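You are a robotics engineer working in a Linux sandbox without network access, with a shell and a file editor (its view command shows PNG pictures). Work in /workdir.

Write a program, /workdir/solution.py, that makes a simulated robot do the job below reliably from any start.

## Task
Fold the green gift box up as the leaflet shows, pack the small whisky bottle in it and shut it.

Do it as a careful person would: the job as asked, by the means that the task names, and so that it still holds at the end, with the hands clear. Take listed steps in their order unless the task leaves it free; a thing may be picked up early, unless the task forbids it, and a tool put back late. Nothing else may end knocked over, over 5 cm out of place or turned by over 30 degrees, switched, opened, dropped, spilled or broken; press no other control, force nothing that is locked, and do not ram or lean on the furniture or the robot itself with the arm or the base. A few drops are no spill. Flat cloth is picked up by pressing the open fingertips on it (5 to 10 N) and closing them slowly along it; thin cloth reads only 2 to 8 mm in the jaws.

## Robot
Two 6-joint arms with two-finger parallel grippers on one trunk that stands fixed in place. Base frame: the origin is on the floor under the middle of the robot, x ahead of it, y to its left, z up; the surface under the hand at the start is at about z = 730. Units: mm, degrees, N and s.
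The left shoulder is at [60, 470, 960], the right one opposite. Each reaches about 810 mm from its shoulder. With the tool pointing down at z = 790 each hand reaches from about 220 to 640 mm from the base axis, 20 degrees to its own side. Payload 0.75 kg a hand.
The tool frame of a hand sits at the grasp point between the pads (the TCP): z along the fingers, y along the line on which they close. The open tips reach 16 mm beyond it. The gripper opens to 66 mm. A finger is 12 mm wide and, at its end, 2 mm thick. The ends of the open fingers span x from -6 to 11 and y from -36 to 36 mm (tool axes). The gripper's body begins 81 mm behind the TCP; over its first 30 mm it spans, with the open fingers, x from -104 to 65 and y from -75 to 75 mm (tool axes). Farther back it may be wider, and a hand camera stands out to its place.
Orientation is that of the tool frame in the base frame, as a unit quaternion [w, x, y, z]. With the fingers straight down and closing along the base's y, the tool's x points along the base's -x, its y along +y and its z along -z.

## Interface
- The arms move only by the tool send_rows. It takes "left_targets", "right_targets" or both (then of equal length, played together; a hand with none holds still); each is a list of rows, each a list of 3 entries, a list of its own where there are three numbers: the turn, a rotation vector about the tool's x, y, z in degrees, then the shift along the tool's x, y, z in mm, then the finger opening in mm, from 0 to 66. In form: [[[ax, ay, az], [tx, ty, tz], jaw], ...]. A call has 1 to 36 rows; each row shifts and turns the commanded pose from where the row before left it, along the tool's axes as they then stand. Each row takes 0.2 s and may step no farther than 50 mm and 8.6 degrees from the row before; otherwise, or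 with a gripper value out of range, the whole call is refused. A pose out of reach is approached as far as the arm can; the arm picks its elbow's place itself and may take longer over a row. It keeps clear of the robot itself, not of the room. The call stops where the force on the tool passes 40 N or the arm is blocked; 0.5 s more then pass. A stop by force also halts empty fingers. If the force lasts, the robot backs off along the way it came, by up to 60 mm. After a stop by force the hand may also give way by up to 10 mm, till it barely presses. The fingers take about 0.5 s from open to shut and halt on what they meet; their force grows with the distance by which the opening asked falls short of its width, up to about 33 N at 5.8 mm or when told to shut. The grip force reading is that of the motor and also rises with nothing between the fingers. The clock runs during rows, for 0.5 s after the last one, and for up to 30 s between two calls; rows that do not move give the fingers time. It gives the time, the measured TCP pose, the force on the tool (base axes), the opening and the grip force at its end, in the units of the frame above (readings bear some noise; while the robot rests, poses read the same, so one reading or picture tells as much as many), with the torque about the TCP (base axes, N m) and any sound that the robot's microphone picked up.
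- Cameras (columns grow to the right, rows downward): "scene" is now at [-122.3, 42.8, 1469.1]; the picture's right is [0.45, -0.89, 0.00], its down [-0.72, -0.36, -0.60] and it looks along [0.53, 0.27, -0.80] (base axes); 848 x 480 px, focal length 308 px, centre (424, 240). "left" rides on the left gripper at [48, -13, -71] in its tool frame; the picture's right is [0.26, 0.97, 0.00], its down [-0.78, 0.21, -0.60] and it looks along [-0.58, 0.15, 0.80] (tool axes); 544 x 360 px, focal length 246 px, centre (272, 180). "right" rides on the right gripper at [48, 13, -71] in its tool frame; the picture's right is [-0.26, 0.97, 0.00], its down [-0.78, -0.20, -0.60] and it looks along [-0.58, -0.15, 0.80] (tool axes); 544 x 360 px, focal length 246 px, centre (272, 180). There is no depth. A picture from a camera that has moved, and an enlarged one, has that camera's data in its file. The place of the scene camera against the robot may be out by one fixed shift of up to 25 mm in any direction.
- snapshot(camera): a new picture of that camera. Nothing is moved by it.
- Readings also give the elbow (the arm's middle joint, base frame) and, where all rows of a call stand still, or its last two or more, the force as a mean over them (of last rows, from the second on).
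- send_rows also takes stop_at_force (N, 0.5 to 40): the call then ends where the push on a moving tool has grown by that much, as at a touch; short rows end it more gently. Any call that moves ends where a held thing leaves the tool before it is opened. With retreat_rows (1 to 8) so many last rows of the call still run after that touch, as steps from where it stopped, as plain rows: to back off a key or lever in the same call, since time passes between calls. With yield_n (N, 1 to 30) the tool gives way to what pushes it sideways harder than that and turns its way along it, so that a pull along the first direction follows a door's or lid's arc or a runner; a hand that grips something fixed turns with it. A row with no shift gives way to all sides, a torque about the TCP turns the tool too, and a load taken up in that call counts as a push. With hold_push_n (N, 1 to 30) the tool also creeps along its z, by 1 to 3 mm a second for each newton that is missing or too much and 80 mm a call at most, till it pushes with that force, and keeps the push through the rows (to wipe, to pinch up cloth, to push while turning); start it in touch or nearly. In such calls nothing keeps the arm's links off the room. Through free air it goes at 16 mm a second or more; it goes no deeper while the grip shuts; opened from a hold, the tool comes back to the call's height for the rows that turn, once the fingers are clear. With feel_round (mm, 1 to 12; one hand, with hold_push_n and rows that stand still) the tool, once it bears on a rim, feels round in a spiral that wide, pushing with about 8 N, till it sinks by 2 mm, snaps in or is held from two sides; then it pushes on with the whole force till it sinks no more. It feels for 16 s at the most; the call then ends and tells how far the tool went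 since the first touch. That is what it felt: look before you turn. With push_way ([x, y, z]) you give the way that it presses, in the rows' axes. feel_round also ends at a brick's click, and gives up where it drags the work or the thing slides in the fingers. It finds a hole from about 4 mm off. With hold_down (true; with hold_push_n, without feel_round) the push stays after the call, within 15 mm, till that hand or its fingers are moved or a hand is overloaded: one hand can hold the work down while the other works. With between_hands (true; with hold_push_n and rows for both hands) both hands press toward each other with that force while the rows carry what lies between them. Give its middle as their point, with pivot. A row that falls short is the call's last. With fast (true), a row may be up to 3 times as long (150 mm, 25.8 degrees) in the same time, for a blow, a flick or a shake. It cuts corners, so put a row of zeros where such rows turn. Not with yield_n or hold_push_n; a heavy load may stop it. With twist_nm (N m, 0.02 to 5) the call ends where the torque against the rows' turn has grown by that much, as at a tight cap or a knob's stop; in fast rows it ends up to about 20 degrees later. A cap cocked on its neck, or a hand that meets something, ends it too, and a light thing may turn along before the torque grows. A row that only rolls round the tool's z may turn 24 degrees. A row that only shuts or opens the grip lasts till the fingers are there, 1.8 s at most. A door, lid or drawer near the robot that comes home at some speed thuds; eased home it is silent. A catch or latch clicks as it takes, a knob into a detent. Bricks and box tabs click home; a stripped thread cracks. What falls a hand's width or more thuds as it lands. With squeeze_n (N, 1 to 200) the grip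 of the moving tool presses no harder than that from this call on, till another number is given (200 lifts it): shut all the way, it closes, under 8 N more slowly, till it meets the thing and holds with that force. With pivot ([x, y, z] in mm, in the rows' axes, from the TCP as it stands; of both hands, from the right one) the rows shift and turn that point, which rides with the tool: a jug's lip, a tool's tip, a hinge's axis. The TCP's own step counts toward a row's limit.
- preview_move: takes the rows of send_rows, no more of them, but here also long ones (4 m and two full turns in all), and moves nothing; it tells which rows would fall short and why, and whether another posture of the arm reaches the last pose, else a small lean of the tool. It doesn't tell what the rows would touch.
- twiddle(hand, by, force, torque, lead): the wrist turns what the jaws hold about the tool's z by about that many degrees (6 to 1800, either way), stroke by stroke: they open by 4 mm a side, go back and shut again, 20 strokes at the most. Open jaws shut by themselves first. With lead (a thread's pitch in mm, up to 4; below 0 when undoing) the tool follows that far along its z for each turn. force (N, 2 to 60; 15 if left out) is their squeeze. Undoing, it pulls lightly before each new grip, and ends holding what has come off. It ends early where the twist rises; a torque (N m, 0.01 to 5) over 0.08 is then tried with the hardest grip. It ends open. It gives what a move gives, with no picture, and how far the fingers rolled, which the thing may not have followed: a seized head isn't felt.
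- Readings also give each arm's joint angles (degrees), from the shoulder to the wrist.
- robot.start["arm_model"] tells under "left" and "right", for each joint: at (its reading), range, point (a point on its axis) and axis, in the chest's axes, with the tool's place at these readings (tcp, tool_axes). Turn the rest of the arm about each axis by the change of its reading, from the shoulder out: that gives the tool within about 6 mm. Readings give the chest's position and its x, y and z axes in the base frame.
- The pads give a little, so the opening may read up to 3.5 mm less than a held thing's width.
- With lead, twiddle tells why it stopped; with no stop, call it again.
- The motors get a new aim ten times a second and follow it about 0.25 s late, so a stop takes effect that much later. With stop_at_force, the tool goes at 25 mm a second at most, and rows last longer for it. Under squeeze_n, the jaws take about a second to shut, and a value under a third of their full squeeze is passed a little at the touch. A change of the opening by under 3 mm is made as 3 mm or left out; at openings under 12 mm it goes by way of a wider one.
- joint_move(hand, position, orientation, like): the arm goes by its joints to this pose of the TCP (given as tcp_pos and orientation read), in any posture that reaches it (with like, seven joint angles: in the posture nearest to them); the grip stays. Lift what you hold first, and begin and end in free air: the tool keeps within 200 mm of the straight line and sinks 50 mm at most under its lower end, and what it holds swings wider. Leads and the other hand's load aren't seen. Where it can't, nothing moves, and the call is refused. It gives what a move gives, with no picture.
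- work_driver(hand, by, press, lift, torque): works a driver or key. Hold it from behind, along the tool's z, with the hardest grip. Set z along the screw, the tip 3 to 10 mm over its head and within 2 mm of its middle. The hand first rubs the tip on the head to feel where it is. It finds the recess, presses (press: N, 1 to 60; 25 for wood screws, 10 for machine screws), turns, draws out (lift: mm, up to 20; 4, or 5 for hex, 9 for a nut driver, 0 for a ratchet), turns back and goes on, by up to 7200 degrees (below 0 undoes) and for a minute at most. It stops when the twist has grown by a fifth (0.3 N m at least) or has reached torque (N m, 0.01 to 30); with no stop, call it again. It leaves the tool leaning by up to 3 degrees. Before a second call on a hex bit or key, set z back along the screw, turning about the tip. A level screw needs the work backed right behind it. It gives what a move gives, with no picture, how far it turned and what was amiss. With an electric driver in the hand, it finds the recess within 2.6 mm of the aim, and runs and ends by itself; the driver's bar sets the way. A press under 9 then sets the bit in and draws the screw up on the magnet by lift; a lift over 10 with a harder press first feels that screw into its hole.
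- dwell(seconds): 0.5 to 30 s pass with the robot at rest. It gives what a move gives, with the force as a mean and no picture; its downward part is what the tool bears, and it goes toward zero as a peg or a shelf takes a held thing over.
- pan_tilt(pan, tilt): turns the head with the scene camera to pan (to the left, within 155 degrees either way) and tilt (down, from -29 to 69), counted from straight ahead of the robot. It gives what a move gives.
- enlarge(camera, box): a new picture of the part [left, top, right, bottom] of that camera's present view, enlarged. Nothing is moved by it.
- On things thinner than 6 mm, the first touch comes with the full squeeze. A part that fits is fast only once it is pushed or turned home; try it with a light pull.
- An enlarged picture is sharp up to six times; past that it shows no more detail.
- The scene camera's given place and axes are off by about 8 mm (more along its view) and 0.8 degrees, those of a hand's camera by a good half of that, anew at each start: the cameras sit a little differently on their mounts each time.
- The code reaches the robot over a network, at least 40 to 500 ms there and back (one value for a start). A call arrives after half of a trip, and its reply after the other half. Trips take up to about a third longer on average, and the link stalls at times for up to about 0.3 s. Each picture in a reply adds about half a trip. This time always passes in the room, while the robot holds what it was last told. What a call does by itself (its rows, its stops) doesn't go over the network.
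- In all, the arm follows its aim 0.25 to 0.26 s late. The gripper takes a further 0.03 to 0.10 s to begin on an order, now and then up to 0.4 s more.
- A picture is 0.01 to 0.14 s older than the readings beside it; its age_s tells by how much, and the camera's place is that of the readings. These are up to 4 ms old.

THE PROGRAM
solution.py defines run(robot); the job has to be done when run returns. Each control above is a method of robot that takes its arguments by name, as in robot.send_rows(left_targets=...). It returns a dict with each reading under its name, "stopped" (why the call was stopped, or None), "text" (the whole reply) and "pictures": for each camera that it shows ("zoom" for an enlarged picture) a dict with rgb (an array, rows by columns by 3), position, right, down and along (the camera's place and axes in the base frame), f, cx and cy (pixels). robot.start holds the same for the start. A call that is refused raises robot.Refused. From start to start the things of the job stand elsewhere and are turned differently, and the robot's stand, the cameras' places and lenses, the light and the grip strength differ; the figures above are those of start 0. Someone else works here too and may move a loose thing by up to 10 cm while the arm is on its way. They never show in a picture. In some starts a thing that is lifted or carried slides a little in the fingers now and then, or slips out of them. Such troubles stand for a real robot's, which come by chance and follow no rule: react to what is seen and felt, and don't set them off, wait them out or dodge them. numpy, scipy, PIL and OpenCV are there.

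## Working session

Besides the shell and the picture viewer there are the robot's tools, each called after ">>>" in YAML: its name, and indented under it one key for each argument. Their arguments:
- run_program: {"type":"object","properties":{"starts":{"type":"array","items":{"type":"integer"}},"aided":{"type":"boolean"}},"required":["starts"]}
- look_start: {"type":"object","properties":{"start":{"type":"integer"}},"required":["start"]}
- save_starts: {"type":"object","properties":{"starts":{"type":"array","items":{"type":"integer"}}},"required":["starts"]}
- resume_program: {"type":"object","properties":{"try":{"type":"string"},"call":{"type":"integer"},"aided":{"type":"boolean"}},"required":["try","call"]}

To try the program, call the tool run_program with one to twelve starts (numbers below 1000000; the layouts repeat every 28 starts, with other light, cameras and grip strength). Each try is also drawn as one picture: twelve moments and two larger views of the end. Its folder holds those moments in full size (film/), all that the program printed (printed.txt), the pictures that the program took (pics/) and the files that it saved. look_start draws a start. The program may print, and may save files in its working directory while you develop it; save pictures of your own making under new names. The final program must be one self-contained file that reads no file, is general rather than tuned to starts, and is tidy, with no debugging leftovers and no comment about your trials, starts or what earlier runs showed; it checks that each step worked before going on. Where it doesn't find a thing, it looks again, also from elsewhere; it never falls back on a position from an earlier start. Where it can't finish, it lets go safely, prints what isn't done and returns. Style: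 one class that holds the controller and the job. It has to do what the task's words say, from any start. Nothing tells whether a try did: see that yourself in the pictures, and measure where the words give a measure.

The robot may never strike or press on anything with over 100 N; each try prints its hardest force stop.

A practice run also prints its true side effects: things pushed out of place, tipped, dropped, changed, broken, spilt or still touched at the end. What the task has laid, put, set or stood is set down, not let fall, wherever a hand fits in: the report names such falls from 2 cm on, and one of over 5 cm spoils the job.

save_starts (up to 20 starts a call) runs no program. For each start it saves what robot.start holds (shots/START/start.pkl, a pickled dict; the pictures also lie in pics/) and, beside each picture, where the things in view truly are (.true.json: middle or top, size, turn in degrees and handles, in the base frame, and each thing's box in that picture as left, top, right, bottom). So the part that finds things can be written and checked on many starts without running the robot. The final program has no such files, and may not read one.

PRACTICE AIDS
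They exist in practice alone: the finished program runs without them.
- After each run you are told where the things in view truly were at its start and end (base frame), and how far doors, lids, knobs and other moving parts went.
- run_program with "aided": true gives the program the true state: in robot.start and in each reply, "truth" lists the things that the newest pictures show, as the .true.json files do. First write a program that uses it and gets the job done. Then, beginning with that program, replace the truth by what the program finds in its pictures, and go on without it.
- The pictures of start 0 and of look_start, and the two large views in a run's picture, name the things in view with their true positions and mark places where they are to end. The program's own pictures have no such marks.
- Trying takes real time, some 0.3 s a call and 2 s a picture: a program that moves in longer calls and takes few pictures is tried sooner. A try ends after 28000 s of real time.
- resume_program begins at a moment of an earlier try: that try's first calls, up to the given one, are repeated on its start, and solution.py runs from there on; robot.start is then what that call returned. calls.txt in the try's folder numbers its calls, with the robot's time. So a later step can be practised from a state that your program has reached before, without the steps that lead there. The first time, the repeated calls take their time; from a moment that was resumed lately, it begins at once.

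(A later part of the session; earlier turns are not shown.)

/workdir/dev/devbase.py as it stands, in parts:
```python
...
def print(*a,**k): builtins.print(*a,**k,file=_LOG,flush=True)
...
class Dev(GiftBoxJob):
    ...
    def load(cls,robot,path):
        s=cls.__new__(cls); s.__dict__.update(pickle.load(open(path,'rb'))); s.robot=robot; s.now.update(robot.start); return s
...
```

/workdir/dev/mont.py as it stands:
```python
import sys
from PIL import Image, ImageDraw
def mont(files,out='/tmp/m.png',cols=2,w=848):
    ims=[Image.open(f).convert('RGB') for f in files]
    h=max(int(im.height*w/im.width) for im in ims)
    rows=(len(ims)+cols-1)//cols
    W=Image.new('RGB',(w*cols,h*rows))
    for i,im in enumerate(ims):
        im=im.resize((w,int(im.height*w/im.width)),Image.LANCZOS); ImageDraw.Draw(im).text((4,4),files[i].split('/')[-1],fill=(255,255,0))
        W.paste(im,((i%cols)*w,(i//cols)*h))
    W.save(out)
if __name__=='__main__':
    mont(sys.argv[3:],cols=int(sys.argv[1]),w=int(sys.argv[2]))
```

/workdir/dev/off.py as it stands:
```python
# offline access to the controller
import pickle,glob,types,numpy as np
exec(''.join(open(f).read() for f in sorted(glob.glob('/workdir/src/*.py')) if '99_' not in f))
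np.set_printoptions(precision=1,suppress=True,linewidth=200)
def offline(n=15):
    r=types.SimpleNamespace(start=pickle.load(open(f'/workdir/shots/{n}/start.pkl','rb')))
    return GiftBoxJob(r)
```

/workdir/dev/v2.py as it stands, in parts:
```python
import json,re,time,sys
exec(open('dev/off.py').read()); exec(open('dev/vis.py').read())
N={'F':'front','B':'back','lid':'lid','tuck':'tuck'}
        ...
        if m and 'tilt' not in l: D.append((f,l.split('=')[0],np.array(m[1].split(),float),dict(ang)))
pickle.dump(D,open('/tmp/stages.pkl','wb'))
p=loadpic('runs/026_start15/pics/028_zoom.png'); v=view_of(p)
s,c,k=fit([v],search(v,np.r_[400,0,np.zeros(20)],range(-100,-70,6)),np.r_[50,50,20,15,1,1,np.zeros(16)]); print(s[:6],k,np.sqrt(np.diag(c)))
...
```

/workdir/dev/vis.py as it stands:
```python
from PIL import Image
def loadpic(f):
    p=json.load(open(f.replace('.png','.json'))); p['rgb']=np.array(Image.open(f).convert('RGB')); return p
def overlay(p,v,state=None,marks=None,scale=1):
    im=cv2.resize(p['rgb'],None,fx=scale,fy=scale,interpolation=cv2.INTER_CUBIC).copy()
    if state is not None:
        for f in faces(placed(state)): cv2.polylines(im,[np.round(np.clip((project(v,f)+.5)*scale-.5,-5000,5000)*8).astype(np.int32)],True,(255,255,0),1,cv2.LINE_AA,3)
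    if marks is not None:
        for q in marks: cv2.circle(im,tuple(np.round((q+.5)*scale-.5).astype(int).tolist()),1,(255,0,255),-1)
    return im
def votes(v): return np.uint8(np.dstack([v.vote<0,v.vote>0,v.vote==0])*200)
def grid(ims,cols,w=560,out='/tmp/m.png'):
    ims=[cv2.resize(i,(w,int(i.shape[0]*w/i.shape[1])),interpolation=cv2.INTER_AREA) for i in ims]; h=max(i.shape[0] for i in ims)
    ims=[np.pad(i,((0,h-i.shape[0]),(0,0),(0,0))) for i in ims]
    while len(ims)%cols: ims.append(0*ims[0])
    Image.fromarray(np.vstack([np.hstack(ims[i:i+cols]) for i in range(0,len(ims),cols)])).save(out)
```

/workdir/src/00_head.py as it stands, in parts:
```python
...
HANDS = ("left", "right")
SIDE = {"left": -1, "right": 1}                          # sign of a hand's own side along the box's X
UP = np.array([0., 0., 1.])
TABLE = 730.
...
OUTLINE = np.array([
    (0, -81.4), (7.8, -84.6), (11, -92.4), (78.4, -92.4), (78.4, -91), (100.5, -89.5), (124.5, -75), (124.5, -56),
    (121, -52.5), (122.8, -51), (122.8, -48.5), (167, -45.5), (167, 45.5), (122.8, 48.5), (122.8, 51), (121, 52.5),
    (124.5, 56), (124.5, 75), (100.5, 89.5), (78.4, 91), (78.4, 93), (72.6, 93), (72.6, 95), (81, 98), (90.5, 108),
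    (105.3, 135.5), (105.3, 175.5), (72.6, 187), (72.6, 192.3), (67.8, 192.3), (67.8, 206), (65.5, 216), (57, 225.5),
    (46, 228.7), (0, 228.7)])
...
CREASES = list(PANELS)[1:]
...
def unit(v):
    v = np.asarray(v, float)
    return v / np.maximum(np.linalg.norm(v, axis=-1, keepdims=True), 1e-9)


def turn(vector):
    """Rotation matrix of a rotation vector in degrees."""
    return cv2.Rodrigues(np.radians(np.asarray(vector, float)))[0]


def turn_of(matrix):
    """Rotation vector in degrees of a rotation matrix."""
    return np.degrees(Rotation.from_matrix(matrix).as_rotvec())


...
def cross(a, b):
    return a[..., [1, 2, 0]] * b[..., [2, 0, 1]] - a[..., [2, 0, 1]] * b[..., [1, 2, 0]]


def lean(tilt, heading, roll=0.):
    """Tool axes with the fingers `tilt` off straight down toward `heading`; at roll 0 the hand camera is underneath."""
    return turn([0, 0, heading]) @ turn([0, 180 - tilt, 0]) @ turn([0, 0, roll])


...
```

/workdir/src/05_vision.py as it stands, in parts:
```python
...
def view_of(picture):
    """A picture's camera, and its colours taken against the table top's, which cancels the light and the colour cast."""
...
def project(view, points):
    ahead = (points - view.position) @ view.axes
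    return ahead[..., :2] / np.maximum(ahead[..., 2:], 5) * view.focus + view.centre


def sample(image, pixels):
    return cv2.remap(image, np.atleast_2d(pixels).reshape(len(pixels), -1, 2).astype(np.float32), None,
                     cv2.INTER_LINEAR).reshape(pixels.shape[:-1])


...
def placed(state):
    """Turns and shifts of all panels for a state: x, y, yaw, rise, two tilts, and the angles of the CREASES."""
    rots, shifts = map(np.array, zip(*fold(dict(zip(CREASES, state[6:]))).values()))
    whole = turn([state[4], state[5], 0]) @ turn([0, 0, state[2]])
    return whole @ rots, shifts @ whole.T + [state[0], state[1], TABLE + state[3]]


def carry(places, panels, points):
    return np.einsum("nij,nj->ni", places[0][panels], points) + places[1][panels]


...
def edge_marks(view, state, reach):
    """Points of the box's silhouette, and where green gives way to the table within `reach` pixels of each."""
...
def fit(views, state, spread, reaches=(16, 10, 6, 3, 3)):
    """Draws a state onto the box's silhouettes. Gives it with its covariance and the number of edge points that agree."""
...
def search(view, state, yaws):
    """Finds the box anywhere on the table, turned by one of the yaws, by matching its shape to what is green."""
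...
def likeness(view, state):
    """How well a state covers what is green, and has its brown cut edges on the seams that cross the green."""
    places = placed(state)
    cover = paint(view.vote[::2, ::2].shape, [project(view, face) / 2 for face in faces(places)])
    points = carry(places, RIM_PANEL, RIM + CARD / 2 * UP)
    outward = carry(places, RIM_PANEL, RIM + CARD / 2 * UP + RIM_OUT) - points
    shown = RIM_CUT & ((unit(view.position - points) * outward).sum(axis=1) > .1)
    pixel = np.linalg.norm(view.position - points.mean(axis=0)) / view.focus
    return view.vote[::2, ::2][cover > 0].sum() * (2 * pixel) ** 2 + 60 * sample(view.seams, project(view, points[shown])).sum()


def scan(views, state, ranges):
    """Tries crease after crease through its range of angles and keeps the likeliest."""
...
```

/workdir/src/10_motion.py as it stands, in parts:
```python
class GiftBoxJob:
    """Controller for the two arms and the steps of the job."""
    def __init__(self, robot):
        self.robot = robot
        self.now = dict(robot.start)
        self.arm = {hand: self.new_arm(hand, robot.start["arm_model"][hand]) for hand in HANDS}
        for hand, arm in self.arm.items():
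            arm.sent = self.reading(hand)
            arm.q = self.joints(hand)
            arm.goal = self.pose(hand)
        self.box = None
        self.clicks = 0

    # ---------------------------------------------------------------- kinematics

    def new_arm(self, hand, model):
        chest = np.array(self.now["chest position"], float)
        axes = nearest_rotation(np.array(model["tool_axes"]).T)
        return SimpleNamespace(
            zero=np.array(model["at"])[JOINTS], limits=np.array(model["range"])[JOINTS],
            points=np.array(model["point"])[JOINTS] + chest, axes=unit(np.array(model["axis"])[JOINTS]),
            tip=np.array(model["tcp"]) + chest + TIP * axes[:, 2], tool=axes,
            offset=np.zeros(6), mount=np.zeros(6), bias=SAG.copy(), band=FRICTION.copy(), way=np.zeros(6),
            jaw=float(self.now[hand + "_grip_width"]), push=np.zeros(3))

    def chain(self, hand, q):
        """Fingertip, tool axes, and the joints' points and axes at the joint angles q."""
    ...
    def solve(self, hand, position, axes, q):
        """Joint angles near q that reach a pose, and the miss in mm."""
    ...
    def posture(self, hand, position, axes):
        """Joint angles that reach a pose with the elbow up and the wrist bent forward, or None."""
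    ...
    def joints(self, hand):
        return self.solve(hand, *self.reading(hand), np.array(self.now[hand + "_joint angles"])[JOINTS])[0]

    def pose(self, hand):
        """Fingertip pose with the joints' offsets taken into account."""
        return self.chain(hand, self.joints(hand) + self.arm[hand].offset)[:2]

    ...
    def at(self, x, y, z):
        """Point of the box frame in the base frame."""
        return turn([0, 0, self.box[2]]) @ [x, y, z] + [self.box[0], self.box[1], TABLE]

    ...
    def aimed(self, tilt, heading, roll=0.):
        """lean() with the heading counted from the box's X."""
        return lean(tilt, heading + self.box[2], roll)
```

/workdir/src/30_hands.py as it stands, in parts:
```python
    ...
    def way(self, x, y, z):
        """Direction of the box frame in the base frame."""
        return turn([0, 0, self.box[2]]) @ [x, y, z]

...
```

```bash
cd /workdir && cat > dev/v3.py <<'E'
import json,re,time,sys
exec(open('dev/off.py').read()); exec(open('dev/vis.py').read())
D=pickle.load(open('/tmp/stages.pkl','rb'))
v=view_of(loadpic('runs/026_start15/pics/028_zoom.png'))
s,c,k=fit([v],search(v,np.r_[400,0,np.zeros(20)],range(-100,-70,6)),np.r_[50,50,20,15,1,1,np.zeros(16)])
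Rf,tf=[a[0] for a in placed(s)]; Rt,tt=[a[0] for a in placed(np.r_[379,-16.5,-86.4,np.zeros(19)])]; Rc=Rt@Rf.T
def getview(f):
    p=loadpic(f); v=view_of(p); v.position=Rc@(v.position-tf)+tt; v.axes=Rc@v.axes; return p,v
if __name__=='__main__':
  rng=np.random.default_rng(0); ims=[]
  for f,tag,box,ang in D:
    p,v=getview(f); true=np.r_[box,0,0,0,[ang.get(n,0) for n in CREASES]]
    sp=np.r_[10,10,5,0,0,0,[1. if abs(a)<1 else 4 for a in true[6:]]]
    s,c,k=fit([v],true+rng.normal(size=22)*sp*.4,sp)
    print(f[5:8],f[-12:-9],tag[:16].ljust(16),(s-true)[:3],np.sqrt(np.diag(c))[:3],k,{n:round(d) for n,d in zip(CREASES,(s-true)[6:]) if abs(d)>4})
    if f[5:8]+f[-12:-9] in sys.argv: ims.append(overlay(p,v,s,edge_marks(v,s,3)[2]))
  if ims: grid(ims,2,848)
E
python3 dev/v3.py 029152 031287 036369 041427 042456 045520
```

```text
026 037 #27 held F       [-0.2 -0.  -0.2] [0.2 0.1 0.1] 280 {}
026 067 #49 front max F  [-0.7 -0.4 -0.2] [0.1 0.2 0.1] 189 {}
026 077 #56 front up box [ 0.  -0.2 -0. ] [0.1 0.2 0.1] 345 {}
026 081 #59 pinched F    [ 0.5 -0.6  0. ] [0.2 0.2 0.1] 235 {}
026 114 #87 lift B       [-0.3 -0.2 -0. ] [0.3 0.2 0.1] 200 {}
026 116 #89 lift B       [-0.4 -0.  -0.1] [0.3 0.2 0.1] 200 {}
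026 119 #91 lift B       [-0.7 -0.1 -0.1] [0.3 0.2 0.1] 197 {}
026 124 #95 back A B     [-0.  -0.2 -0.1] [0.1 0.2 0.1] 338 {}
026 132 #102 bend B      [-0.3 -0.  -0.1] [0.1 0.2 0.1] 232 {}
026 134 #104 bend B      [-0.4 -0.2 -0.1] [0.1 0.2 0.1] 212 {}
026 136 #106 bend B      [-0.3 -0.3 -0. ] [0.1 0.2 0.1] 201 {}
026 141 #110 back B B    [ 0.1 -0.2 -0.1] [0.1 0.2 0.1] 339 {}
029 122 #92 held B       [-0.3 -0.2 -0.1] [0.1 0.2 0.1] 286 {'front': 5}
029 136 #105 bend B      [ 0.7 -0.6 -0.3] [0.1 0.1 0.1] 218 {}
029 139 #107 bend B      [-0.7 -0.2  0. ] [0.1 0.2 0.1] 246 {}
029 141 #109 bend B      [-0.8 -0.2 -0.1] [0.1 0.2 0.1] 231 {'front': 4}
029 147 #115 max B       [-0.6 -0.  -0. ] [0.1 0.2 0.1] 177 {'front': 4}
029 152 #119 back B B    [ 0.2 -0.2 -0.1] [0.1 0.1 0.1] 374 {'right back ear': 17}
030 174 #137 dragged box [ 0.1 -0.4 -0. ] [0.2 0.1 0.1] 401 {}
030 182 #144 held B      [ 0.1 -0.5 -0. ] [0.2 0.1 0.1] 387 {}
030 199 #160 pinched F   [ 0.5 -0.  -0.1] [0.1 0.5 0.1] 96 {}
030 202 #162 front F     [ 0.  -0.2 -0.2] [0.1 0.2 0.1] 315 {'right front ear': -6}
030 221 #180 pinched B   [-0.7 -0.3 -0.3] [0.1 0.2 0.1] 124 {}
030 229 #187 back box    [-0.  -0.1 -0.2] [0.1 0.1 0.1] 335 {'front': -4}
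030 235 #193 held B      [-0.2 -0.2 -0.2] [0.1 0.1 0.1] 331 {'front': 6}
030 249 #206 pinched B   [ 0.2  3.5 -0.6] [0.2 0.3 0.1] 82 {}
030 252 #208 front B     [-0.3 -0.5 -0.2] [0.1 0.2 0.1] 221 {}
031 238 #194 held B      [-0.1 -0.1 -0.1] [0.1 0.2 0.1] 317 {'front': -5, 'left front ear': -5}
031 257 #211 pinched B   [ 0.3  0.9 -0.3] [0.1 0.3 0.1] 97 {}
031 259 #213 front F     [ 0.2 -0.4 -0.1] [0.1 0.2 0.1] 281 {}
031 279 #232 pinched B   [-0.4 -0.5  0.1] [0.1 0.2 0.1] 127 {}
031 287 #239 back box    [-0.3 -0.6 -0.2] [0.1 0.1 0.1] 292 {}
033 308 #256 down B      [-0.5 -0.4 -0.1] [0.2 0.2 0.1] 243 {}
033 323 #270 pinch B     [0.  1.1 0.1] [0.2 1.2 0.2] 45 {}
033 330 #277 sideR box   [-0.2 -0.4 -0.2] [0.2 0.2 0.1] 304 {}
036 340 #285 lifted B    [27.7  8.8 -1.5] [0.7 0.3 0.4] 75 {'back': -5}
036 350 #294 down B      [ 0.  -0.4 -0.2] [0.2 0.2 0.2] 196 {}
036 369 #312 sideL box   [ 0.4 -0.8  0.2] [0.2 0.2 0.1] 308 {}
041 372 #313 begin box   [ 0.7 -0.1 -0.5] [0.2 0.2 0.1] 371 {'left front ear': -6, 'left back ear': -6}
041 380 #321 held B      [ 0.4 -0.5  0. ] [0.2 0.2 0.1] 318 {}
041 392 #332 pinched B   [ 0.2 -0.7  0.5] [0.9 0.2 0.2] 123 {}
041 400 #340 wingR box   [ 0.9 -0.6 -0.1] [0.2 0.2 0.1] 334 {}
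041 408 #348 held B      [ 0.3 -1.   0.3] [0.2 0.2 0.1] 295 {}
041 419 #358 pinched B   [ 3.6  0.7 -0.7] [1.1 0.2 0.2] 124 {'left inner': -4}
041 427 #366 wingL box   [ 0.5 -0.6 -0.5] [0.2 0.3 0.2] 315 {'left inner': -4}
041 458 #395 tuck F      [ 0.5 -0.1  0.1] [0.2 0.4 0.2] 189 {'front': -6, 'left top': 7}
042 447 #384 tuck B      [ 0.5 -0.   0.7] [2.2 0.5 0.2] 98 {}
042 456 #392 tuck box    [ 0.3 -0.6  0.3] [0.2 0.2 0.1] 317 {'back': 9, 'tuck': 13, 'right back ear': 5, 'right wing': -5}
042 472 #408 over B      [ 0.3 -0.6  0.3] [0.2 0.3 0.1] 236 {'left front ear': -4}
042 475 #411 near B      [0.1 0.3 0.2] [0.2 0.5 0.2] 204 {'right front ear': 5}
042 478 #413 down B      [ 0.4 -1.   0.3] [0.2 0.3 0.1] 195 {}
042 482 #417 packed bott [ 0.7 -0.5  0.1] [0.2 0.3 0.1] 369 {}
045 494 #427 half B      [ 0.3 -0.6 -0.2] [0.2 0.4 0.2] 251 {}
045 497 #430 stop B      [-0.2  1.4 -0.2] [0.2 0.4 0.2] 291 {'lid': -9}
045 504 #437 in B        [-0.  -1.3  0.6] [0.3 0.5 0.3] 63 {}
045 513 #445 pressed B   [ 0.2 -1.8 -0. ] [0.1 0.3 0.1] 167 {'left front ear': -6}
045 520 #452 shut box    [  0.6 -12.3  -0.3] [ 1.  10.   0.2] 67 {'tuck': -4, 'left wing': 4}
045 523 #454 later box   [-0.1  2.6 -0. ] [0.3 0.1 0.1] 180 {'tuck': -5, 'left back ear': 5}
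```

View /tmp/m.png

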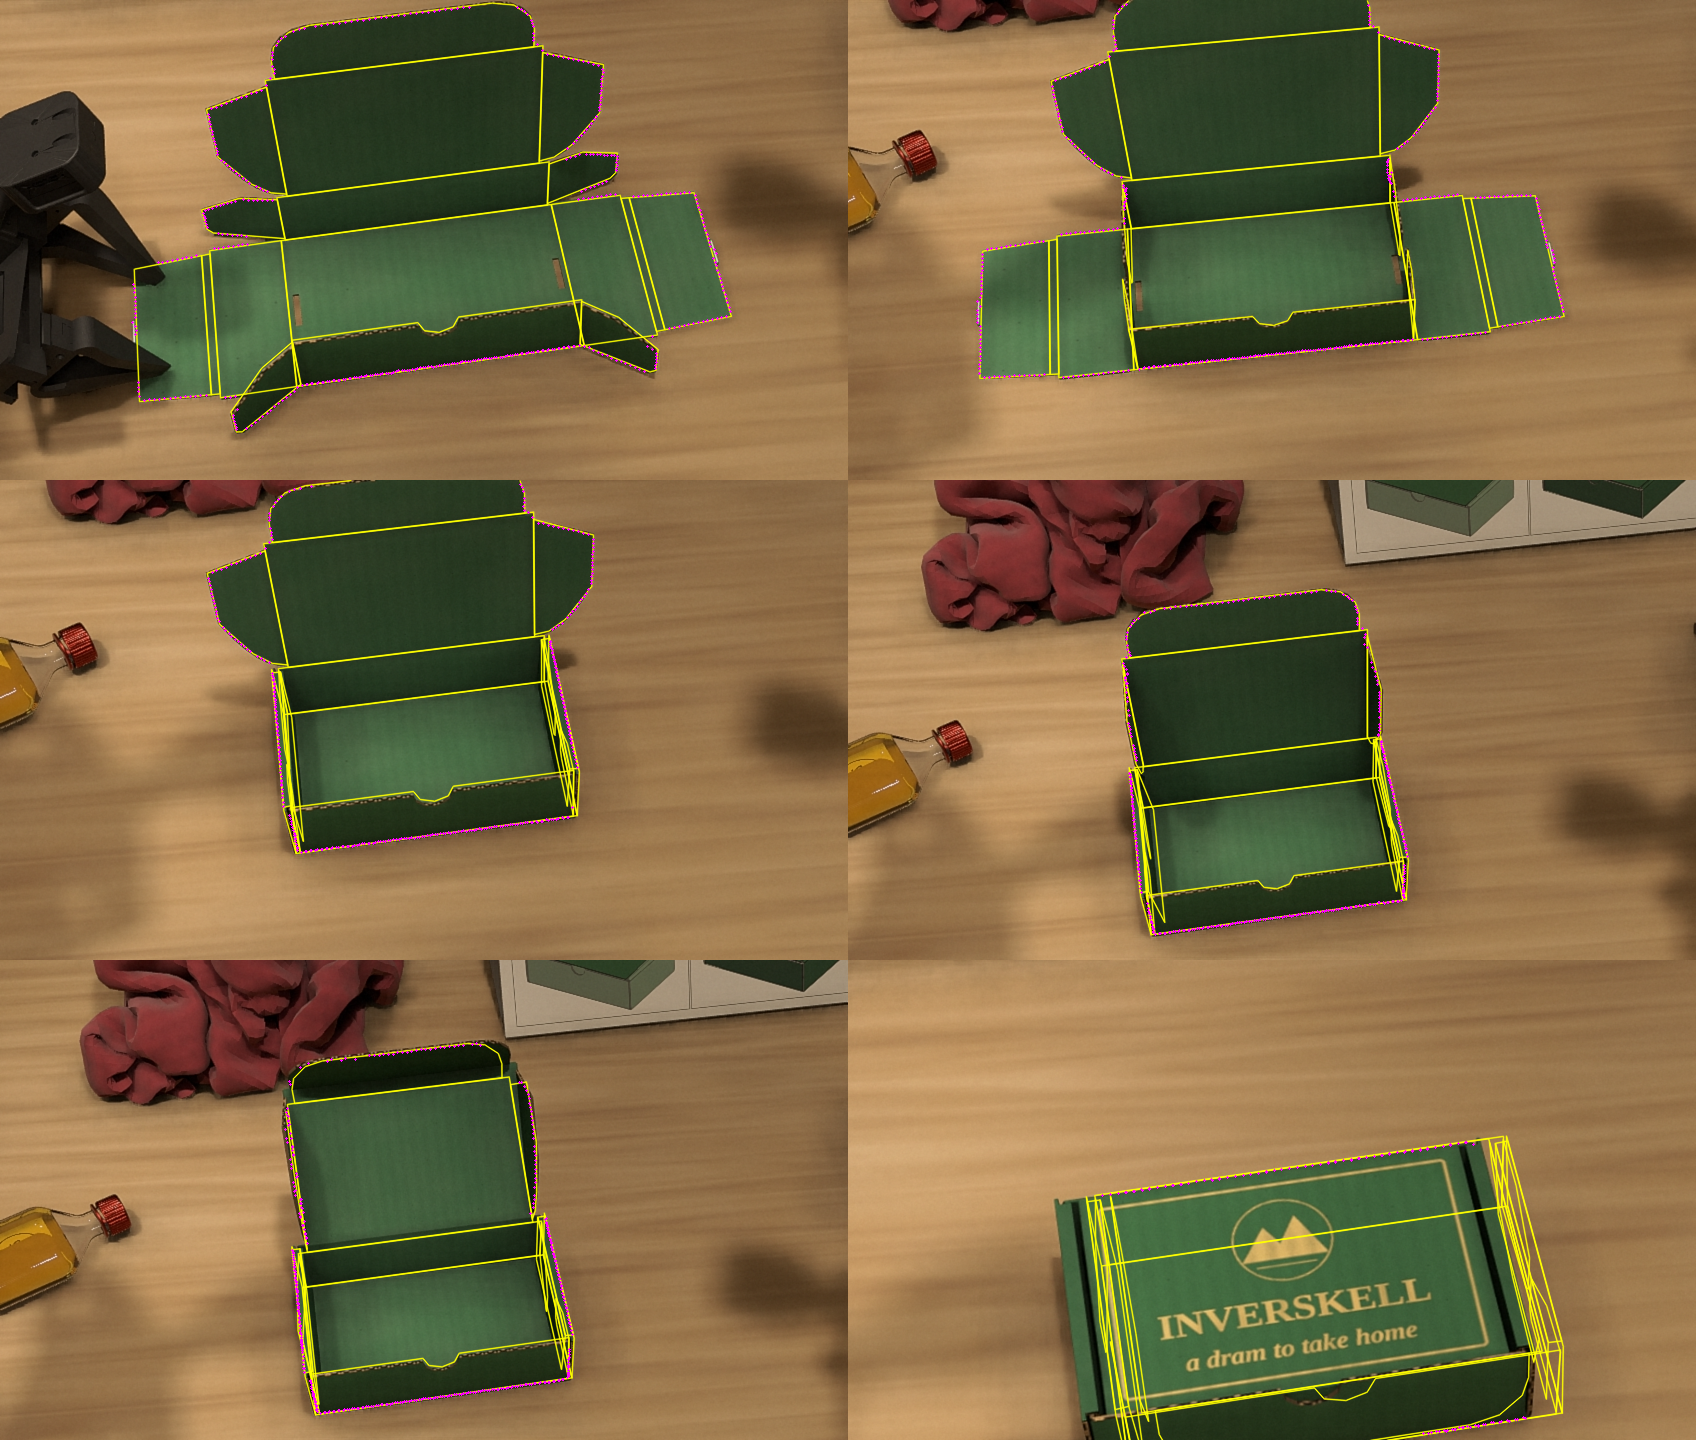

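```bash
cd /workdir && cat > dev/v4.py <<'E'
__name__='x'
exec(open('dev/v3.py').read())
EARS={f'{h} {e} ear':(-60,120) for h in HANDS for e in('front','back')}
W={f'{h} wing':(-10,120) for h in HANDS}
T={'026077':{'front':(0,130),**{k:v for k,v in EARS.items() if 'front' in k}},'026124':{'back':(0,120),'lid':(-30,40)},'026141':{'back':(0,120),'lid':(-30,40)},'029152':{'front':(0,130),'back':(0,120),'lid':(-30,40),**EARS},
'030174':EARS,'030202':EARS,'030229':EARS,'030252':EARS,'031259':EARS,'031287':{**EARS,'front':(60,120),'back':(60,120)},'036369':{**W,'lid':(-30,40)},'041400':{**W,'lid':(-30,40)},'041427':{**W,'lid':(-30,40)},
'042456':{'lid':(-60,20),'tuck':(0,110),**W},'042482':{'lid':(-60,20),'tuck':(0,110)},'045494':{'lid':(20,95),'tuck':(0,110)},'045523':{'lid':(20,92)}}
rng=np.random.default_rng(1)
for f,tag,box,ang in D:
    key=f[5:8]+f[-12:-9]
    if key not in T: continue
    p,v=getview(f); true=np.r_[box,0,0,0,[ang.get(n,0) for n in CREASES]]; s=true.copy(); t0=time.time()
    idx=[6+CREASES.index(n) for n in T[key]]; s[idx]+=rng.normal(size=len(idx))*8
    sp=np.r_[10,10,5,np.zeros(19)]; sp[idx]=10
    s=fit([v],s,sp)[0]; s=scan([v],scan([v],s,T[key]),T[key]); sp[idx]=2; s2,c,k=fit([v],s,sp,(6,3,3))
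    print(key,(s2-true)[:3],k,' '.join(f'{"".join(w[0] for w in n.split())}:{true[i]:.0f}/{s[i]:.0f}/{s2[i]:.0f}' for n,i in zip(T[key],idx)),round(time.time()-t0,1))
E
python3 dev/v4.py
```

```text
026077 [-0.1 -0.2 -0. ] 324 f:161/90/90 lfe:-37/-35/-35 rfe:-37/-35/-35 0.5
026124 [-0.  -0.1 -0.1] 335 b:-0/0/-0 l:0/0/0 0.2
026141 [ 0.1 -0.1 -0.1] 336 b:-0/0/-0 l:0/0/0 0.2
029152 [ 0.3 -0.3 -0.2] 222 f:91/90/91 b:91/0/-1 l:0/-2/-2 lfe:-36/-38/-38 lbe:-15/12/14 rfe:-36/-35/-35 rbe:-34/10/9 1.0
030174 [ 0.7 -0.5 -0.3] 268 lfe:-36/-40/-39 lbe:-15/-12/-13 rfe:-36/-38/-36 rbe:-15/-15/-16 0.7
030202 [-0.3 -0.2 -0.1] 320 lfe:-36/-38/-37 lbe:-15/-15/-16 rfe:87/88/88 rbe:-15/-15/-16 0.7
030229 [-0.3 -0.2 -0.2] 302 lfe:-36/-38/-36 lbe:-15/-15/-16 rfe:87/88/88 rbe:89/90/90 0.7
030252 [-0.4 -0.2 -0.2] 204 lfe:-28/-28/-27 lbe:-15/-15/-16 rfe:87/88/88 rbe:88/90/90 0.7
031259 [-0.2 -0.3 -0.2] 277 lfe:87/88/88 lbe:-15/-15/-16 rfe:87/88/88 rbe:88/90/90 0.7
031287 [-0.5 -0.6 -0.3] 313 lfe:87/88/88 lbe:87/88/88 rfe:87/88/88 rbe:88/90/91 f:87/88/88 b:88/88/88 0.8
036369 [ 0.2 -0.1 -0.5] 283 lw:0/5/5 rw:7/8/8 l:-0/2/2 0.3
041400 [ 0.7 -0.4 -0.2] 333 lw:0/2/2 rw:83/88/85 l:0/2/2 0.4
041427 [ 0.4 -0.2 -0.4] 315 lw:87/90/88 rw:83/85/84 l:0/0/0 0.3
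042456 [ 0.3 -0.5 -0.1] 332 l:-69/-35/-36 t:57/65/64 lw:87/90/92 rw:83/88/84 0.5
042482 [ 0.9 -0.3 -0.1] 305 l:-34/-42/-43 t:57/72/70 0.2
045494 [ 0.2 -0.5 -0. ] 215 l:48/50/49 t:57/52/52 0.2
045523 [ 0.7 -0.1 -0.8] 124 l:91/92/93 0.1
```

```bash
cd /workdir && cat > /tmp/a.py <<'E'
__name__='x'
exec(open('dev/v3.py').read())
f,tag,box,ang=[d for d in D if '029_start15/pics/152' in d[0]][0]
p,v=getview(f); true=np.r_[box,0,0,0,[ang.get(n,0) for n in CREASES]]; true[6+CREASES.index('right back ear')]=-15
import copy
v0=copy.copy(v); v0.seams=v.seams*0
for lid in(0,8,-8):
  o=[]
  for b in range(0,121,10):
    s=true.copy(); s[7]=b; s[8]=lid; o.append(f'{b}:{likeness(v0,s)/1e3:.1f}+{(likeness(v,s)-likeness(v0,s))/1e3:.1f}')
  print(lid,*o)
E
python3 /tmp/a.py
```

```text
0 0:48.6+1.3 10:47.0+1.3 20:45.8+1.4 30:44.7+1.5 40:44.0+1.3 50:43.3+1.3 60:43.1+1.3 70:43.2+1.3 80:44.0+1.3 90:46.3+1.5 100:42.3+1.3 110:35.8+1.3 120:30.3+1.4
8 0:47.4+1.3 10:46.4+1.3 20:45.2+1.4 30:44.4+1.5 40:43.6+1.3 50:43.2+1.3 60:43.0+1.3 70:43.4+1.3 80:44.7+1.3 90:45.1+1.5 100:38.5+1.3 110:32.6+1.3 120:26.4+1.4
-8 0:48.0+1.3 10:47.6+1.3 20:46.5+1.4 30:45.2+1.5 40:44.3+1.3 50:43.6+1.3 60:43.3+1.3 70:43.1+1.3 80:43.6+1.3 90:45.0+1.5 100:45.7+1.3 110:39.3+1.3 120:33.6+1.3
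```

```bash
cd /workdir && python3 - <<'E'
s=open('src/05_vision.py').read()
s=s.replace("pixel = np.linalg.norm(view.position - points.mean(axis=0)) / view.focus","pixel = np.linalg.norm(view.position - places[1][0]) / view.focus")
open('src/05_vision.py','w').write(s)
s=open('src/10_motion.py').read()
s=s.replace('''            arm.goal = self.pose(hand)
        self.box = None
        self.clicks = 0
''','''            arm.goal = self.pose(hand)
            view, (tip, tool) = view_of(robot.start["pictures"][hand]), arm.sent
            arm.lens = (view.position - tip) @ tool, tool.T @ view.axes
        self.errors = {source: np.zeros(len(spread)) for source, spread in ERROR_SPREAD.items()}
        self.sightings = []
        self.box = None
        self.crease = dict.fromkeys(CREASES, 0.)
        self.clicks = 0
''')
s=s.replace("offset=np.zeros(6), mount=np.zeros(6), bias","offset=np.zeros(6), bias")
open('src/10_motion.py','w').write(s)
s=open('src/00_head.py').read()
s=s.replace('''WOOD = ''','''# How far the readings may be out: a hand's six joints and its camera's place and turn, the scene camera's place and turn.
ERROR_SPREAD = {**dict.fromkeys(HANDS, np.array([1, 1, 1, 2, 2, 2, 4, 4, 4, .4, .4, .4])),
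                "scene": np.array([16, 16, 16, .6, .6, .6])}
WOOD = ''',1)
open('src/00_head.py','w').write(s)
E
cat > src/20_looks.py <<'E'

    # ---------------------------------------------------------------- cameras

    def camera(self, source, told, errors):
        """True place and axes of a camera, from what it tells (for a hand: the joint angles) and from its errors."""
        if source == "scene":
            return told[0] + errors[:3], turn(errors[3:]) @ told[1]
        tip, tool = self.chain(source, told + errors[:6])[:2]
        place, axes = self.arm[source].lens
        return tip + tool @ (place + errors[6:9]), tool @ turn(errors[9:]) @ axes

    def corrected(self, source, picture):
        view = view_of(picture)
        view.source, view.told = source, (view.position, view.axes)
        if source != "scene":
            place, axes = self.arm[source].lens
            tool = view.axes @ axes.T
            view.told = self.solve(source, view.position - tool @ place, tool, self.joints(source))[0]
        view.position, view.axes = self.camera(source, view.told, self.errors[source])
        return view

    def sighting(self, view):
        """Pose of the flat blank as one picture has it, with its weight, or None."""
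        state = search(view, self.state(), self.box[2] + np.arange(-9, 10, 3))
        state, covariance, agreeing = fit([view], state, np.r_[30, 30, 10, 30, 6, 6, np.zeros(len(CREASES))], (20, 14, 9, 5, 3, 3))
        if agreeing < 90:
            return None
        rot, shift = (part[0] for part in placed(state))
        order = np.ix_(*[[0, 1, 3, 4, 5, 2]] * 2)
        return SimpleNamespace(
            source=view.source, told=view.told, rot=view.axes.T @ rot, shift=(shift - view.position) @ view.axes, agreeing=agreeing,
            weight=np.linalg.inv(np.linalg.cholesky(covariance[order] + np.diag([.3, .3, .3, .08, .08, .08]) ** 2)))

    def adjust(self):
        """Finds the errors of arms and cameras that make all sightings agree; each batch saw the blank in one place."""
        spread = np.concatenate([*ERROR_SPREAD.values()])

        def split(values):
            return dict(zip(ERROR_SPREAD, np.split(values[:len(spread)], [12, 24]))), values[len(spread):].reshape(-1, 3)

        def misfit(values):
            errors, poses = split(values)
            parts = [values[:len(spread)] / spread]
            for (_, batch), (x, y, yaw) in zip(self.sightings, poses):
                for seen in batch:
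                    position, axes = self.camera(seen.source, seen.told, errors[seen.source])
                    tilt = np.degrees(cv2.Rodrigues(axes @ seen.rot @ turn([0, 0, -yaw]))[0].ravel())
                    parts.append(seen.weight @ np.r_[position + axes @ seen.shift - [x, y, TABLE], tilt])
            return np.concatenate(parts)

        begin = np.concatenate([*self.errors.values()] + [pose for pose, _ in self.sightings])
        result = least_squares(misfit, least_squares(misfit, begin, max_nfev=5).x, loss="cauchy", f_scale=3., max_nfev=12)
        self.errors, poses = split(result.x)
        self.box = poses[-1]
        for hand, arm in self.arm.items():
            arm.offset = self.errors[hand][:6]
            arm.goal = self.chain(hand, arm.q + arm.offset)[:2]
        return result

    def state(self):
        return np.r_[self.box, 0, 0, 0, [self.crease[name] for name in CREASES]]
E
cat > dev/v5.py <<'E'
import sys,time,json
exec(open('dev/off.py').read()); exec(open('dev/vis.py').read())
np.set_printoptions(precision=2)
for n in(15,43):
    D=pickle.load(open(f'runs/006_start{n}/cal.pkl','rb')); st=dict(D['start']); st['pictures']={h:loadpic(f'runs/006_start{n}/pics/000_{h}.png') for h in HANDS}
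    j=GiftBoxJob(types.SimpleNamespace(start=st)); v=j.corrected('scene',D['scene']); j.box=search(v,np.r_[400,0,np.zeros(20)],range(-180,180,6))[:3]
    t0=time.time(); B=[j.sighting(v)]; Z=[0]
    for w in D['views']:
        j.now.update(w['read']); s=j.sighting(j.corrected(w['h'],w['pic']))
        if s: B.append(s); Z.append(w['read'][w['h']+'_tcp_pos'][2])
    print(len(B),[s.agreeing for s in B],time.time()-t0); j.sightings=[(j.box,B)]; t0=time.time(); r=j.adjust(); print(time.time()-t0,j.box,D['box']['centre'],D['box']['yaw'])
    for k,e in j.errors.items(): print(k,e)
    R=r.fun[30:].reshape(-1,6); print(np.sqrt((R**2).mean(1)).round(1),np.sqrt((R**2).mean(0)))
    print('sd',np.median([np.sqrt(np.diag(np.linalg.inv(s.weight.T@s.weight))) for s in B],0))
    pickle.dump((j.errors,j.box,B,Z),open(f'/tmp/cal{n}.pkl','wb'))
E
python3 dev/v5.py
```

```text
40 [373, 222, 145, 158, 230, 143, 201, 128, 183, 246, 318, 176, 231, 157, 203, 188, 253, 161, 197, 231, 175, 240, 135, 258, 146, 95, 188, 165, 170, 136, 241, 153, 123, 248, 188, 239, 173, 265, 162, 152] 3.0234060287475586
1.3480348587036133 [384.27 -46.3  -82.69] [382.0, -50.0, 731.0] -83.0
left [-1.13 -0.19  0.14  1.32  1.37  0.2  -4.88  3.59  3.55  0.19 -0.09 -0.03]
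right [ 0.23  0.06 -0.06  1.01 -1.62  2.29  5.62  0.45 -0.85  0.05 -0.16  0.09]
scene [-24.   -16.53   9.74   0.22  -0.29   0.75]
[0.2 0.9 0.8 0.9 0.5 0.7 0.7 0.7 0.4 0.5 0.6 0.4 0.7 0.7 0.5 0.7 0.5 1.1 0.8 0.4 0.3 0.5 0.6 0.5 0.7 0.6 0.5 0.8 0.5 0.5 0.5 0.6 0.6 0.9 0.5 0.4 0.3 0.2 0.8 0.4] [0.8  0.71 0.69 0.56 0.52 0.34]
sd [0.36 0.42 0.46 0.19 0.16 0.13]
37 [378, 313, 174, 182, 191, 128, 116, 298, 106, 201, 269, 197, 143, 161, 202, 280, 243, 100, 129, 210, 180, 304, 95, 129, 228, 168, 145, 193, 291, 218, 196, 240, 143, 299, 181, 227, 148] 3.015791416168213
1.719909906387329 [383.86 -46.19 -82.67] [382.0, -50.0, 731.0] -83.0
left [-1.1  -0.09  0.06  1.35  1.42  1.25 -6.05  1.2   1.52 -0.05  0.37 -0.05]
right [ 0.26  0.14 -0.13  1.05 -1.6   2.38  2.5  -3.61  5.03 -0.2   0.4   0.12]
scene [ 9.99 -2.21 -0.5   0.25 -0.39  0.92]
[0.1 0.7 0.8 0.8 0.7 1.  0.7 0.7 1.  0.7 0.8 0.5 0.9 0.8 0.7 0.6 0.4 0.7 0.7 0.3 0.7 0.5 0.4 0.8 1.2 0.4 0.4 0.8 0.8 0.5 0.5 0.4 0.3 1.1 0.6 0.6 0.7] [0.68 0.9  0.69 0.7  0.65 0.53]
sd [0.37 0.41 0.46 0.19 0.15 0.13]
```

```bash
cd /workdir && python3 dev/mont.py 3 500 runs/006_start15/pics/{009,013,017}_right.png $(ls runs/006_start15/pics/*_left.png | sed -n 2,4p)
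```

```text
(no output)
```

View /tmp/m.png

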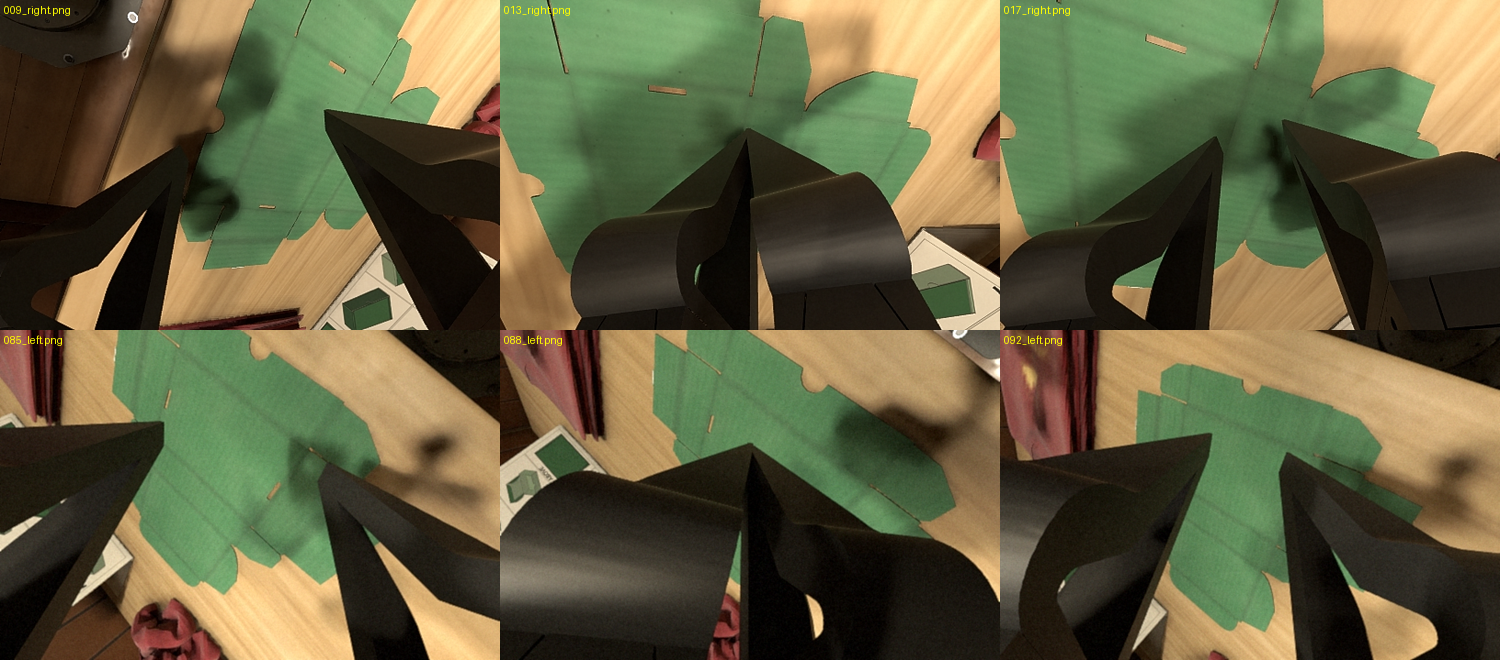

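```bash
cd /workdir && cat > dev/v6.py <<'E'
import sys,time,json,itertools
exec(open('dev/off.py').read()); exec(open('dev/vis.py').read())
np.set_printoptions(precision=2)
j=offline(15); j.box=np.array([385.,10,-90]); h=sys.argv[1]; sd=SIDE[h]
pic=loadpic('runs/006_start15/pics/'+('085_left.png' if h=='left' else '009_right.png')); occ=cv2.dilate(np.uint8(pic['rgb'].max(2)<55),np.ones((13,13))); occ[:110]=0
v=view_of(pic); st=j.state(); pl=placed(st); P=carry(pl,RIM_PANEL,RIM); Tn=carry(pl,RIM_PANEL,RIM+cross(RIM_OUT,UP))
out=np.array([cv2.pointPolygonTest(np.float32(np.r_[OUTLINE,(OUTLINE*[-1,1])[::-1]]),tuple(p[:2]),False)<0 for p in RIM+4*RIM_OUT]); P,Tn=P[out],Tn[out]
def pose(tilt,head,roll,z):
    ax=lean(tilt,head*sd,roll*sd); d=ax@turn([0,-20,0])@UP
    if d[2]>-.62: return None
    cam=j.at(0,42,0)+d*(z+87*-ax[2,2]-48*-ax[2,0])/d[2]; tip=cam-ax@j.arm[h].lens[0]
    if tip[0]<270 or sd*tip[1]>110: return None
    q=j.posture(h,tip,ax)
    if q is None or abs(q[4])<15 or (np.minimum(q-j.arm[h].limits[:,0],j.arm[h].limits[:,1]-q)<5).any(): return None
    w=tip-216*ax[:,2]
    if np.linalg.norm(w-j.arm[h].points[1])>585 or min((tip+ax@[-104,0,-135])[0],w[0])<170: return None
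    return q,tip
def info(q):
    c,R=j.camera(h,q,np.zeros(12)); v.position,v.axes=c,R; uv=project(v,P); t=unit(project(v,Tn)-uv); n=t[:,::-1]*[1,-1]
    ok=(uv>8).all(1)&(uv<[536,352]).all(1)&(sample(occ,uv)==0)
    if ok.sum()<170: return None
    J=[]
    for e in np.eye(6):
        v.position,v.axes=c+e[:3]*.01,turn(e[3:]*.01)@R; J.append(((project(v,P)-uv)*n).sum(1)[ok]*100)
    J=np.array(J).T; C=np.linalg.inv(J.T@J/1.5**2)+np.diag([.3,.3,.3,.08,.08,.08])**2
    A=[]
    for e in np.eye(12):
        c2,R2=j.camera(h,q,e*.01); A.append(np.r_[c2-c,turn_of(R2@R.T)]*100)
    r=c-j.at(0,0,0); A+=[-np.r_[1,0,0,0,0,0],-np.r_[0,1,0,0,0,0],-np.r_[np.radians(1)*cross(UP,r),0,0,1]]
    A=np.array(A).T; return A.T@np.linalg.inv(C)@A,ok.sum()
W=[(j.at(30*sd,-92,0),j.aimed(10,90,-90*sd)),(j.at(100*sd,60,17),j.aimed(54,90+90*sd)),(j.at(80*sd,-40,17),j.aimed(54,90+90*sd)),(j.at(65*sd,-5,12),j.aimed(30,90)),(j.at(15*sd,-51,14),j.aimed(41,90+90*sd)),
 (j.at(80*sd,45,100),j.aimed(62,90+90*sd)),(j.at(0,0,50),j.aimed(0,90+90*sd)),(j.at(160*sd,0,20),turn(j.way(0,sd*48,0))@j.aimed(3,90))]
G=[]
for p,ax in W:
    q=j.posture(h,p,ax); t=j.chain(h,q)[0]; r=t-j.at(0,0,0)
    G.append(np.array([(j.chain(h,q+e[:6]*.01)[0]-t)*100 for e in np.eye(12)]+[[-1,0,0],[0,-1,0],-np.radians(1)*cross(UP,r)]).T)
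G=np.vstack(G); H0=np.diag(np.r_[ERROR_SPREAD[h],50,50,20]**-2.)
err=lambda H:np.sqrt(np.trace(G@np.linalg.inv(H)@G.T)/len(W))
for zs,n in(((170,),4),((170,),5),((110,170),5),((110,170),7)):
    C={}
    for k in itertools.product((0,15,30,45,60),(0,30,60,90,120),(-135,-90,-45,0,45,90,135,180),zs):
        if k[0]==0 and k[1]!=60: continue
        p=pose(*k); i=p and info(p[0])
        if i: C[k]=(*i,*p)
    S=[]
    for it in range(3*n):
        if len(S)==n: S.pop(0)
        H=H0+sum(C[k][0] for k in S); S.append(min((k for k in C if k not in S),key=lambda k:err(H+C[k][0])))
    print(zs,len(C),'err',err(H0+sum(C[k][0] for k in S)))
    for k in S: print('  ',k,C[k][1],C[k][2].round(),C[k][3].round())
E
python3 dev/v6.py left
```

```text
(170,) 87 err 0.8931441170926191
   (30, 0, 135, 170) 225 [  69.   42.   60.  -30.   69. -147.] [360. -33. 896.]
   (60, 90, -135, 170) 296 [ 12.  26. 103.  72.  63. 104.] [471. 195. 908.]
   (60, 120, 135, 170) 337 [11. 43. 75. 55. 91. 12.] [471. 209. 892.]
   (30, 60, 45, 170) 305 [ 51.   3. 122.  11.  25.  27.] [316. 129. 896.]
(170,) 87 err 0.7421982737456294
   (30, 120, 0, 170) 291 [ 23.  49.  45.  30.  90. -99.] [527. 159. 900.]
   (45, 30, -90, 170) 254 [ 62.  -2. 133. -71.  23.   3.] [323. 152. 909.]
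   (60, 120, 180, 170) 309 [16. 50. 59. 57. 92. 66.] [498. 157. 900.]
   (30, 60, 45, 170) 305 [ 51.   3. 122.  11.  25.  27.] [316. 129. 896.]
   (30, 0, 135, 170) 225 [  69.   42.   60.  -30.   69. -147.] [360. -33. 896.]
(110, 170) 170 err 0.5989328487283005
   (30, 0, 45, 110) 218 [ 72.  39.  78. -34.  58. 134.] [327.  -6. 836.]
   (60, 60, -135, 110) 246 [ 38.  20. 133. 146.  36.  62.] [384. 128. 848.]
   (45, 0, 135, 110) 188 [  75.   43.   77.  -53.   59. -122.] [343. -22. 834.]
   (60, 120, 180, 110) 235 [21. 54. 64. 60. 83. 61.] [472. 114. 840.]
   (30, 120, 45, 110) 214 [ 31.  44.  67.  32.  71. -56.] [463. 105. 836.]
(110, 170) 170 err 0.5071393750316852
   (30, 0, -90, 110) 201 [ 64.  33.  86. -35.  53.  -6.] [374.  40. 846.]
   (60, 60, -135, 110) 246 [ 38.  20. 133. 146.  36.  62.] [384. 128. 848.]
   (45, 0, 135, 110) 188 [  75.   43.   77.  -53.   59. -122.] [343. -22. 834.]
   (60, 120, -135, 110) 214 [ 20.  62.  46.  59.  89. 115.] [508. 106. 848.]
   (60, 120, 180, 110) 235 [21. 54. 64. 60. 83. 61.] [472. 114. 840.]
   (30, 0, 45, 110) 218 [ 72.  39.  78. -34.  58. 134.] [327.  -6. 836.]
   (45, 120, 90, 110) 246 [ 24.  44.  76.  47.  73. -26.] [452. 133. 831.]
```

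```bash
cd /workdir && sed -e 's/itertools.product((0,15,30,45,60)/itertools.product((0,15,30,45)/; s/(((170,),4),((170,),5),((110,170),5),((110,170),7))/(((170,),5),((110,),5),((110,),6))/' dev/v6.py > /tmp/a.py && python3 /tmp/a.py left && python3 /tmp/a.py right; python3 dev/mont.py 2 848 runs/042_start15/pics/482_zoom.png runs/031_start15/pics/231_zoom.png
```

```text
(170,) 79 err 0.7668337953629442
   (45, 120, 180, 170) 231 [26. 43. 63. 46. 81. 76.] [464. 100. 900.]
   (45, 30, -90, 170) 254 [ 62.  -2. 133. -71.  23.   3.] [323. 152. 909.]
   (30, 120, 0, 170) 291 [ 23.  49.  45.  30.  90. -99.] [527. 159. 900.]
   (30, 0, 135, 170) 225 [  69.   42.   60.  -30.   69. -147.] [360. -33. 896.]
   (15, 0, 45, 170) 227 [ 66.  40.  59. -14.  75. 114.] [335. -17. 898.]
(110,) 74 err 0.6232740173192725
   (45, 30, -90, 110) 204 [ 61.  17. 122. -90.  21.  22.] [359.  95. 849.]
   (45, 0, 135, 110) 188 [  75.   43.   77.  -53.   59. -122.] [343. -22. 834.]
   (45, 120, 180, 110) 189 [29. 48. 67. 48. 73. 72.] [450.  76. 840.]
   (30, 0, 45, 110) 218 [ 72.  39.  78. -34.  58. 134.] [327.  -6. 836.]
   (45, 120, 90, 110) 246 [ 24.  44.  76.  47.  73. -26.] [452. 133. 831.]
(110,) 74 err 0.5575680267163888
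   (45, 30, -90, 110) 204 [ 61.  17. 122. -90.  21.  22.] [359.  95. 849.]
   (45, 120, 180, 110) 189 [29. 48. 67. 48. 73. 72.] [450.  76. 840.]
   (45, 90, -90, 110) 217 [ 27.  33.  93.  59.  48. 168.] [467. 111. 849.]
   (30, 0, 45, 110) 218 [ 72.  39.  78. -34.  58. 134.] [327.  -6. 836.]
   (45, 120, 90, 110) 246 [ 24.  44.  76.  47.  73. -26.] [452. 133. 831.]
   (45, 0, 135, 110) 188 [  75.   43.   77.  -53.   59. -122.] [343. -22. 834.]
(170,) 60 err 0.84497296840526
   (15, 0, 45, 170) 204 [ 67.  45.  50. -14.  80. 113.] [335.  38. 897.]
   (45, 30, -90, 170) 225 [ 63.   1. 130. -70.  24.   3.] [ 324. -132.  908.]
   (45, 120, 90, 170) 214 [ 19.  36.  79.  45.  80. -25.] [ 454. -180.  891.]
   (30, 0, 135, 170) 184 [  70.   47.   50.  -29.   73. -149.] [361.  53. 895.]
   (45, 120, 180, 170) 204 [28. 45. 59. 46. 81. 78.] [464. -78. 900.]
(110,) 29 err 0.6512647015411916
   (45, 0, 180, 110) 180 [ 73.  44.  75. -52.  59. -79.] [360.  22. 840.]
   (45, 120, 180, 110) 182 [31. 50. 62. 48. 73. 75.] [450. -54. 840.]
   (30, 0, 45, 110) 186 [ 72.  42.  71. -33.  61. 132.] [328.  27. 835.]
   (45, 120, 90, 110) 200 [ 26.  45.  73.  48.  73. -24.] [ 451. -113.  831.]
   (45, 30, -90, 110) 186 [ 62.  20. 118. -85.  22.  18.] [360. -76. 848.]
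(110,) 29 err 0.6034557617452565
   (45, 0, 180, 110) 180 [ 73.  44.  75. -52.  59. -79.] [360.  22. 840.]
   (45, 30, 90, 110) 228 [  74.   27.  109.  -76.   30. -162.] [304. -14. 831.]
   (30, 0, 45, 110) 186 [ 72.  42.  71. -33.  61. 132.] [328.  27. 835.]
   (45, 120, 90, 110) 200 [ 26.  45.  73.  48.  73. -24.] [ 451. -113.  831.]
   (45, 30, -90, 110) 186 [ 62.  20. 118. -85.  22.  18.] [360. -76. 848.]
   (45, 120, 180, 110) 182 [31. 50. 62. 48. 73. 75.] [450. -54. 840.]
```

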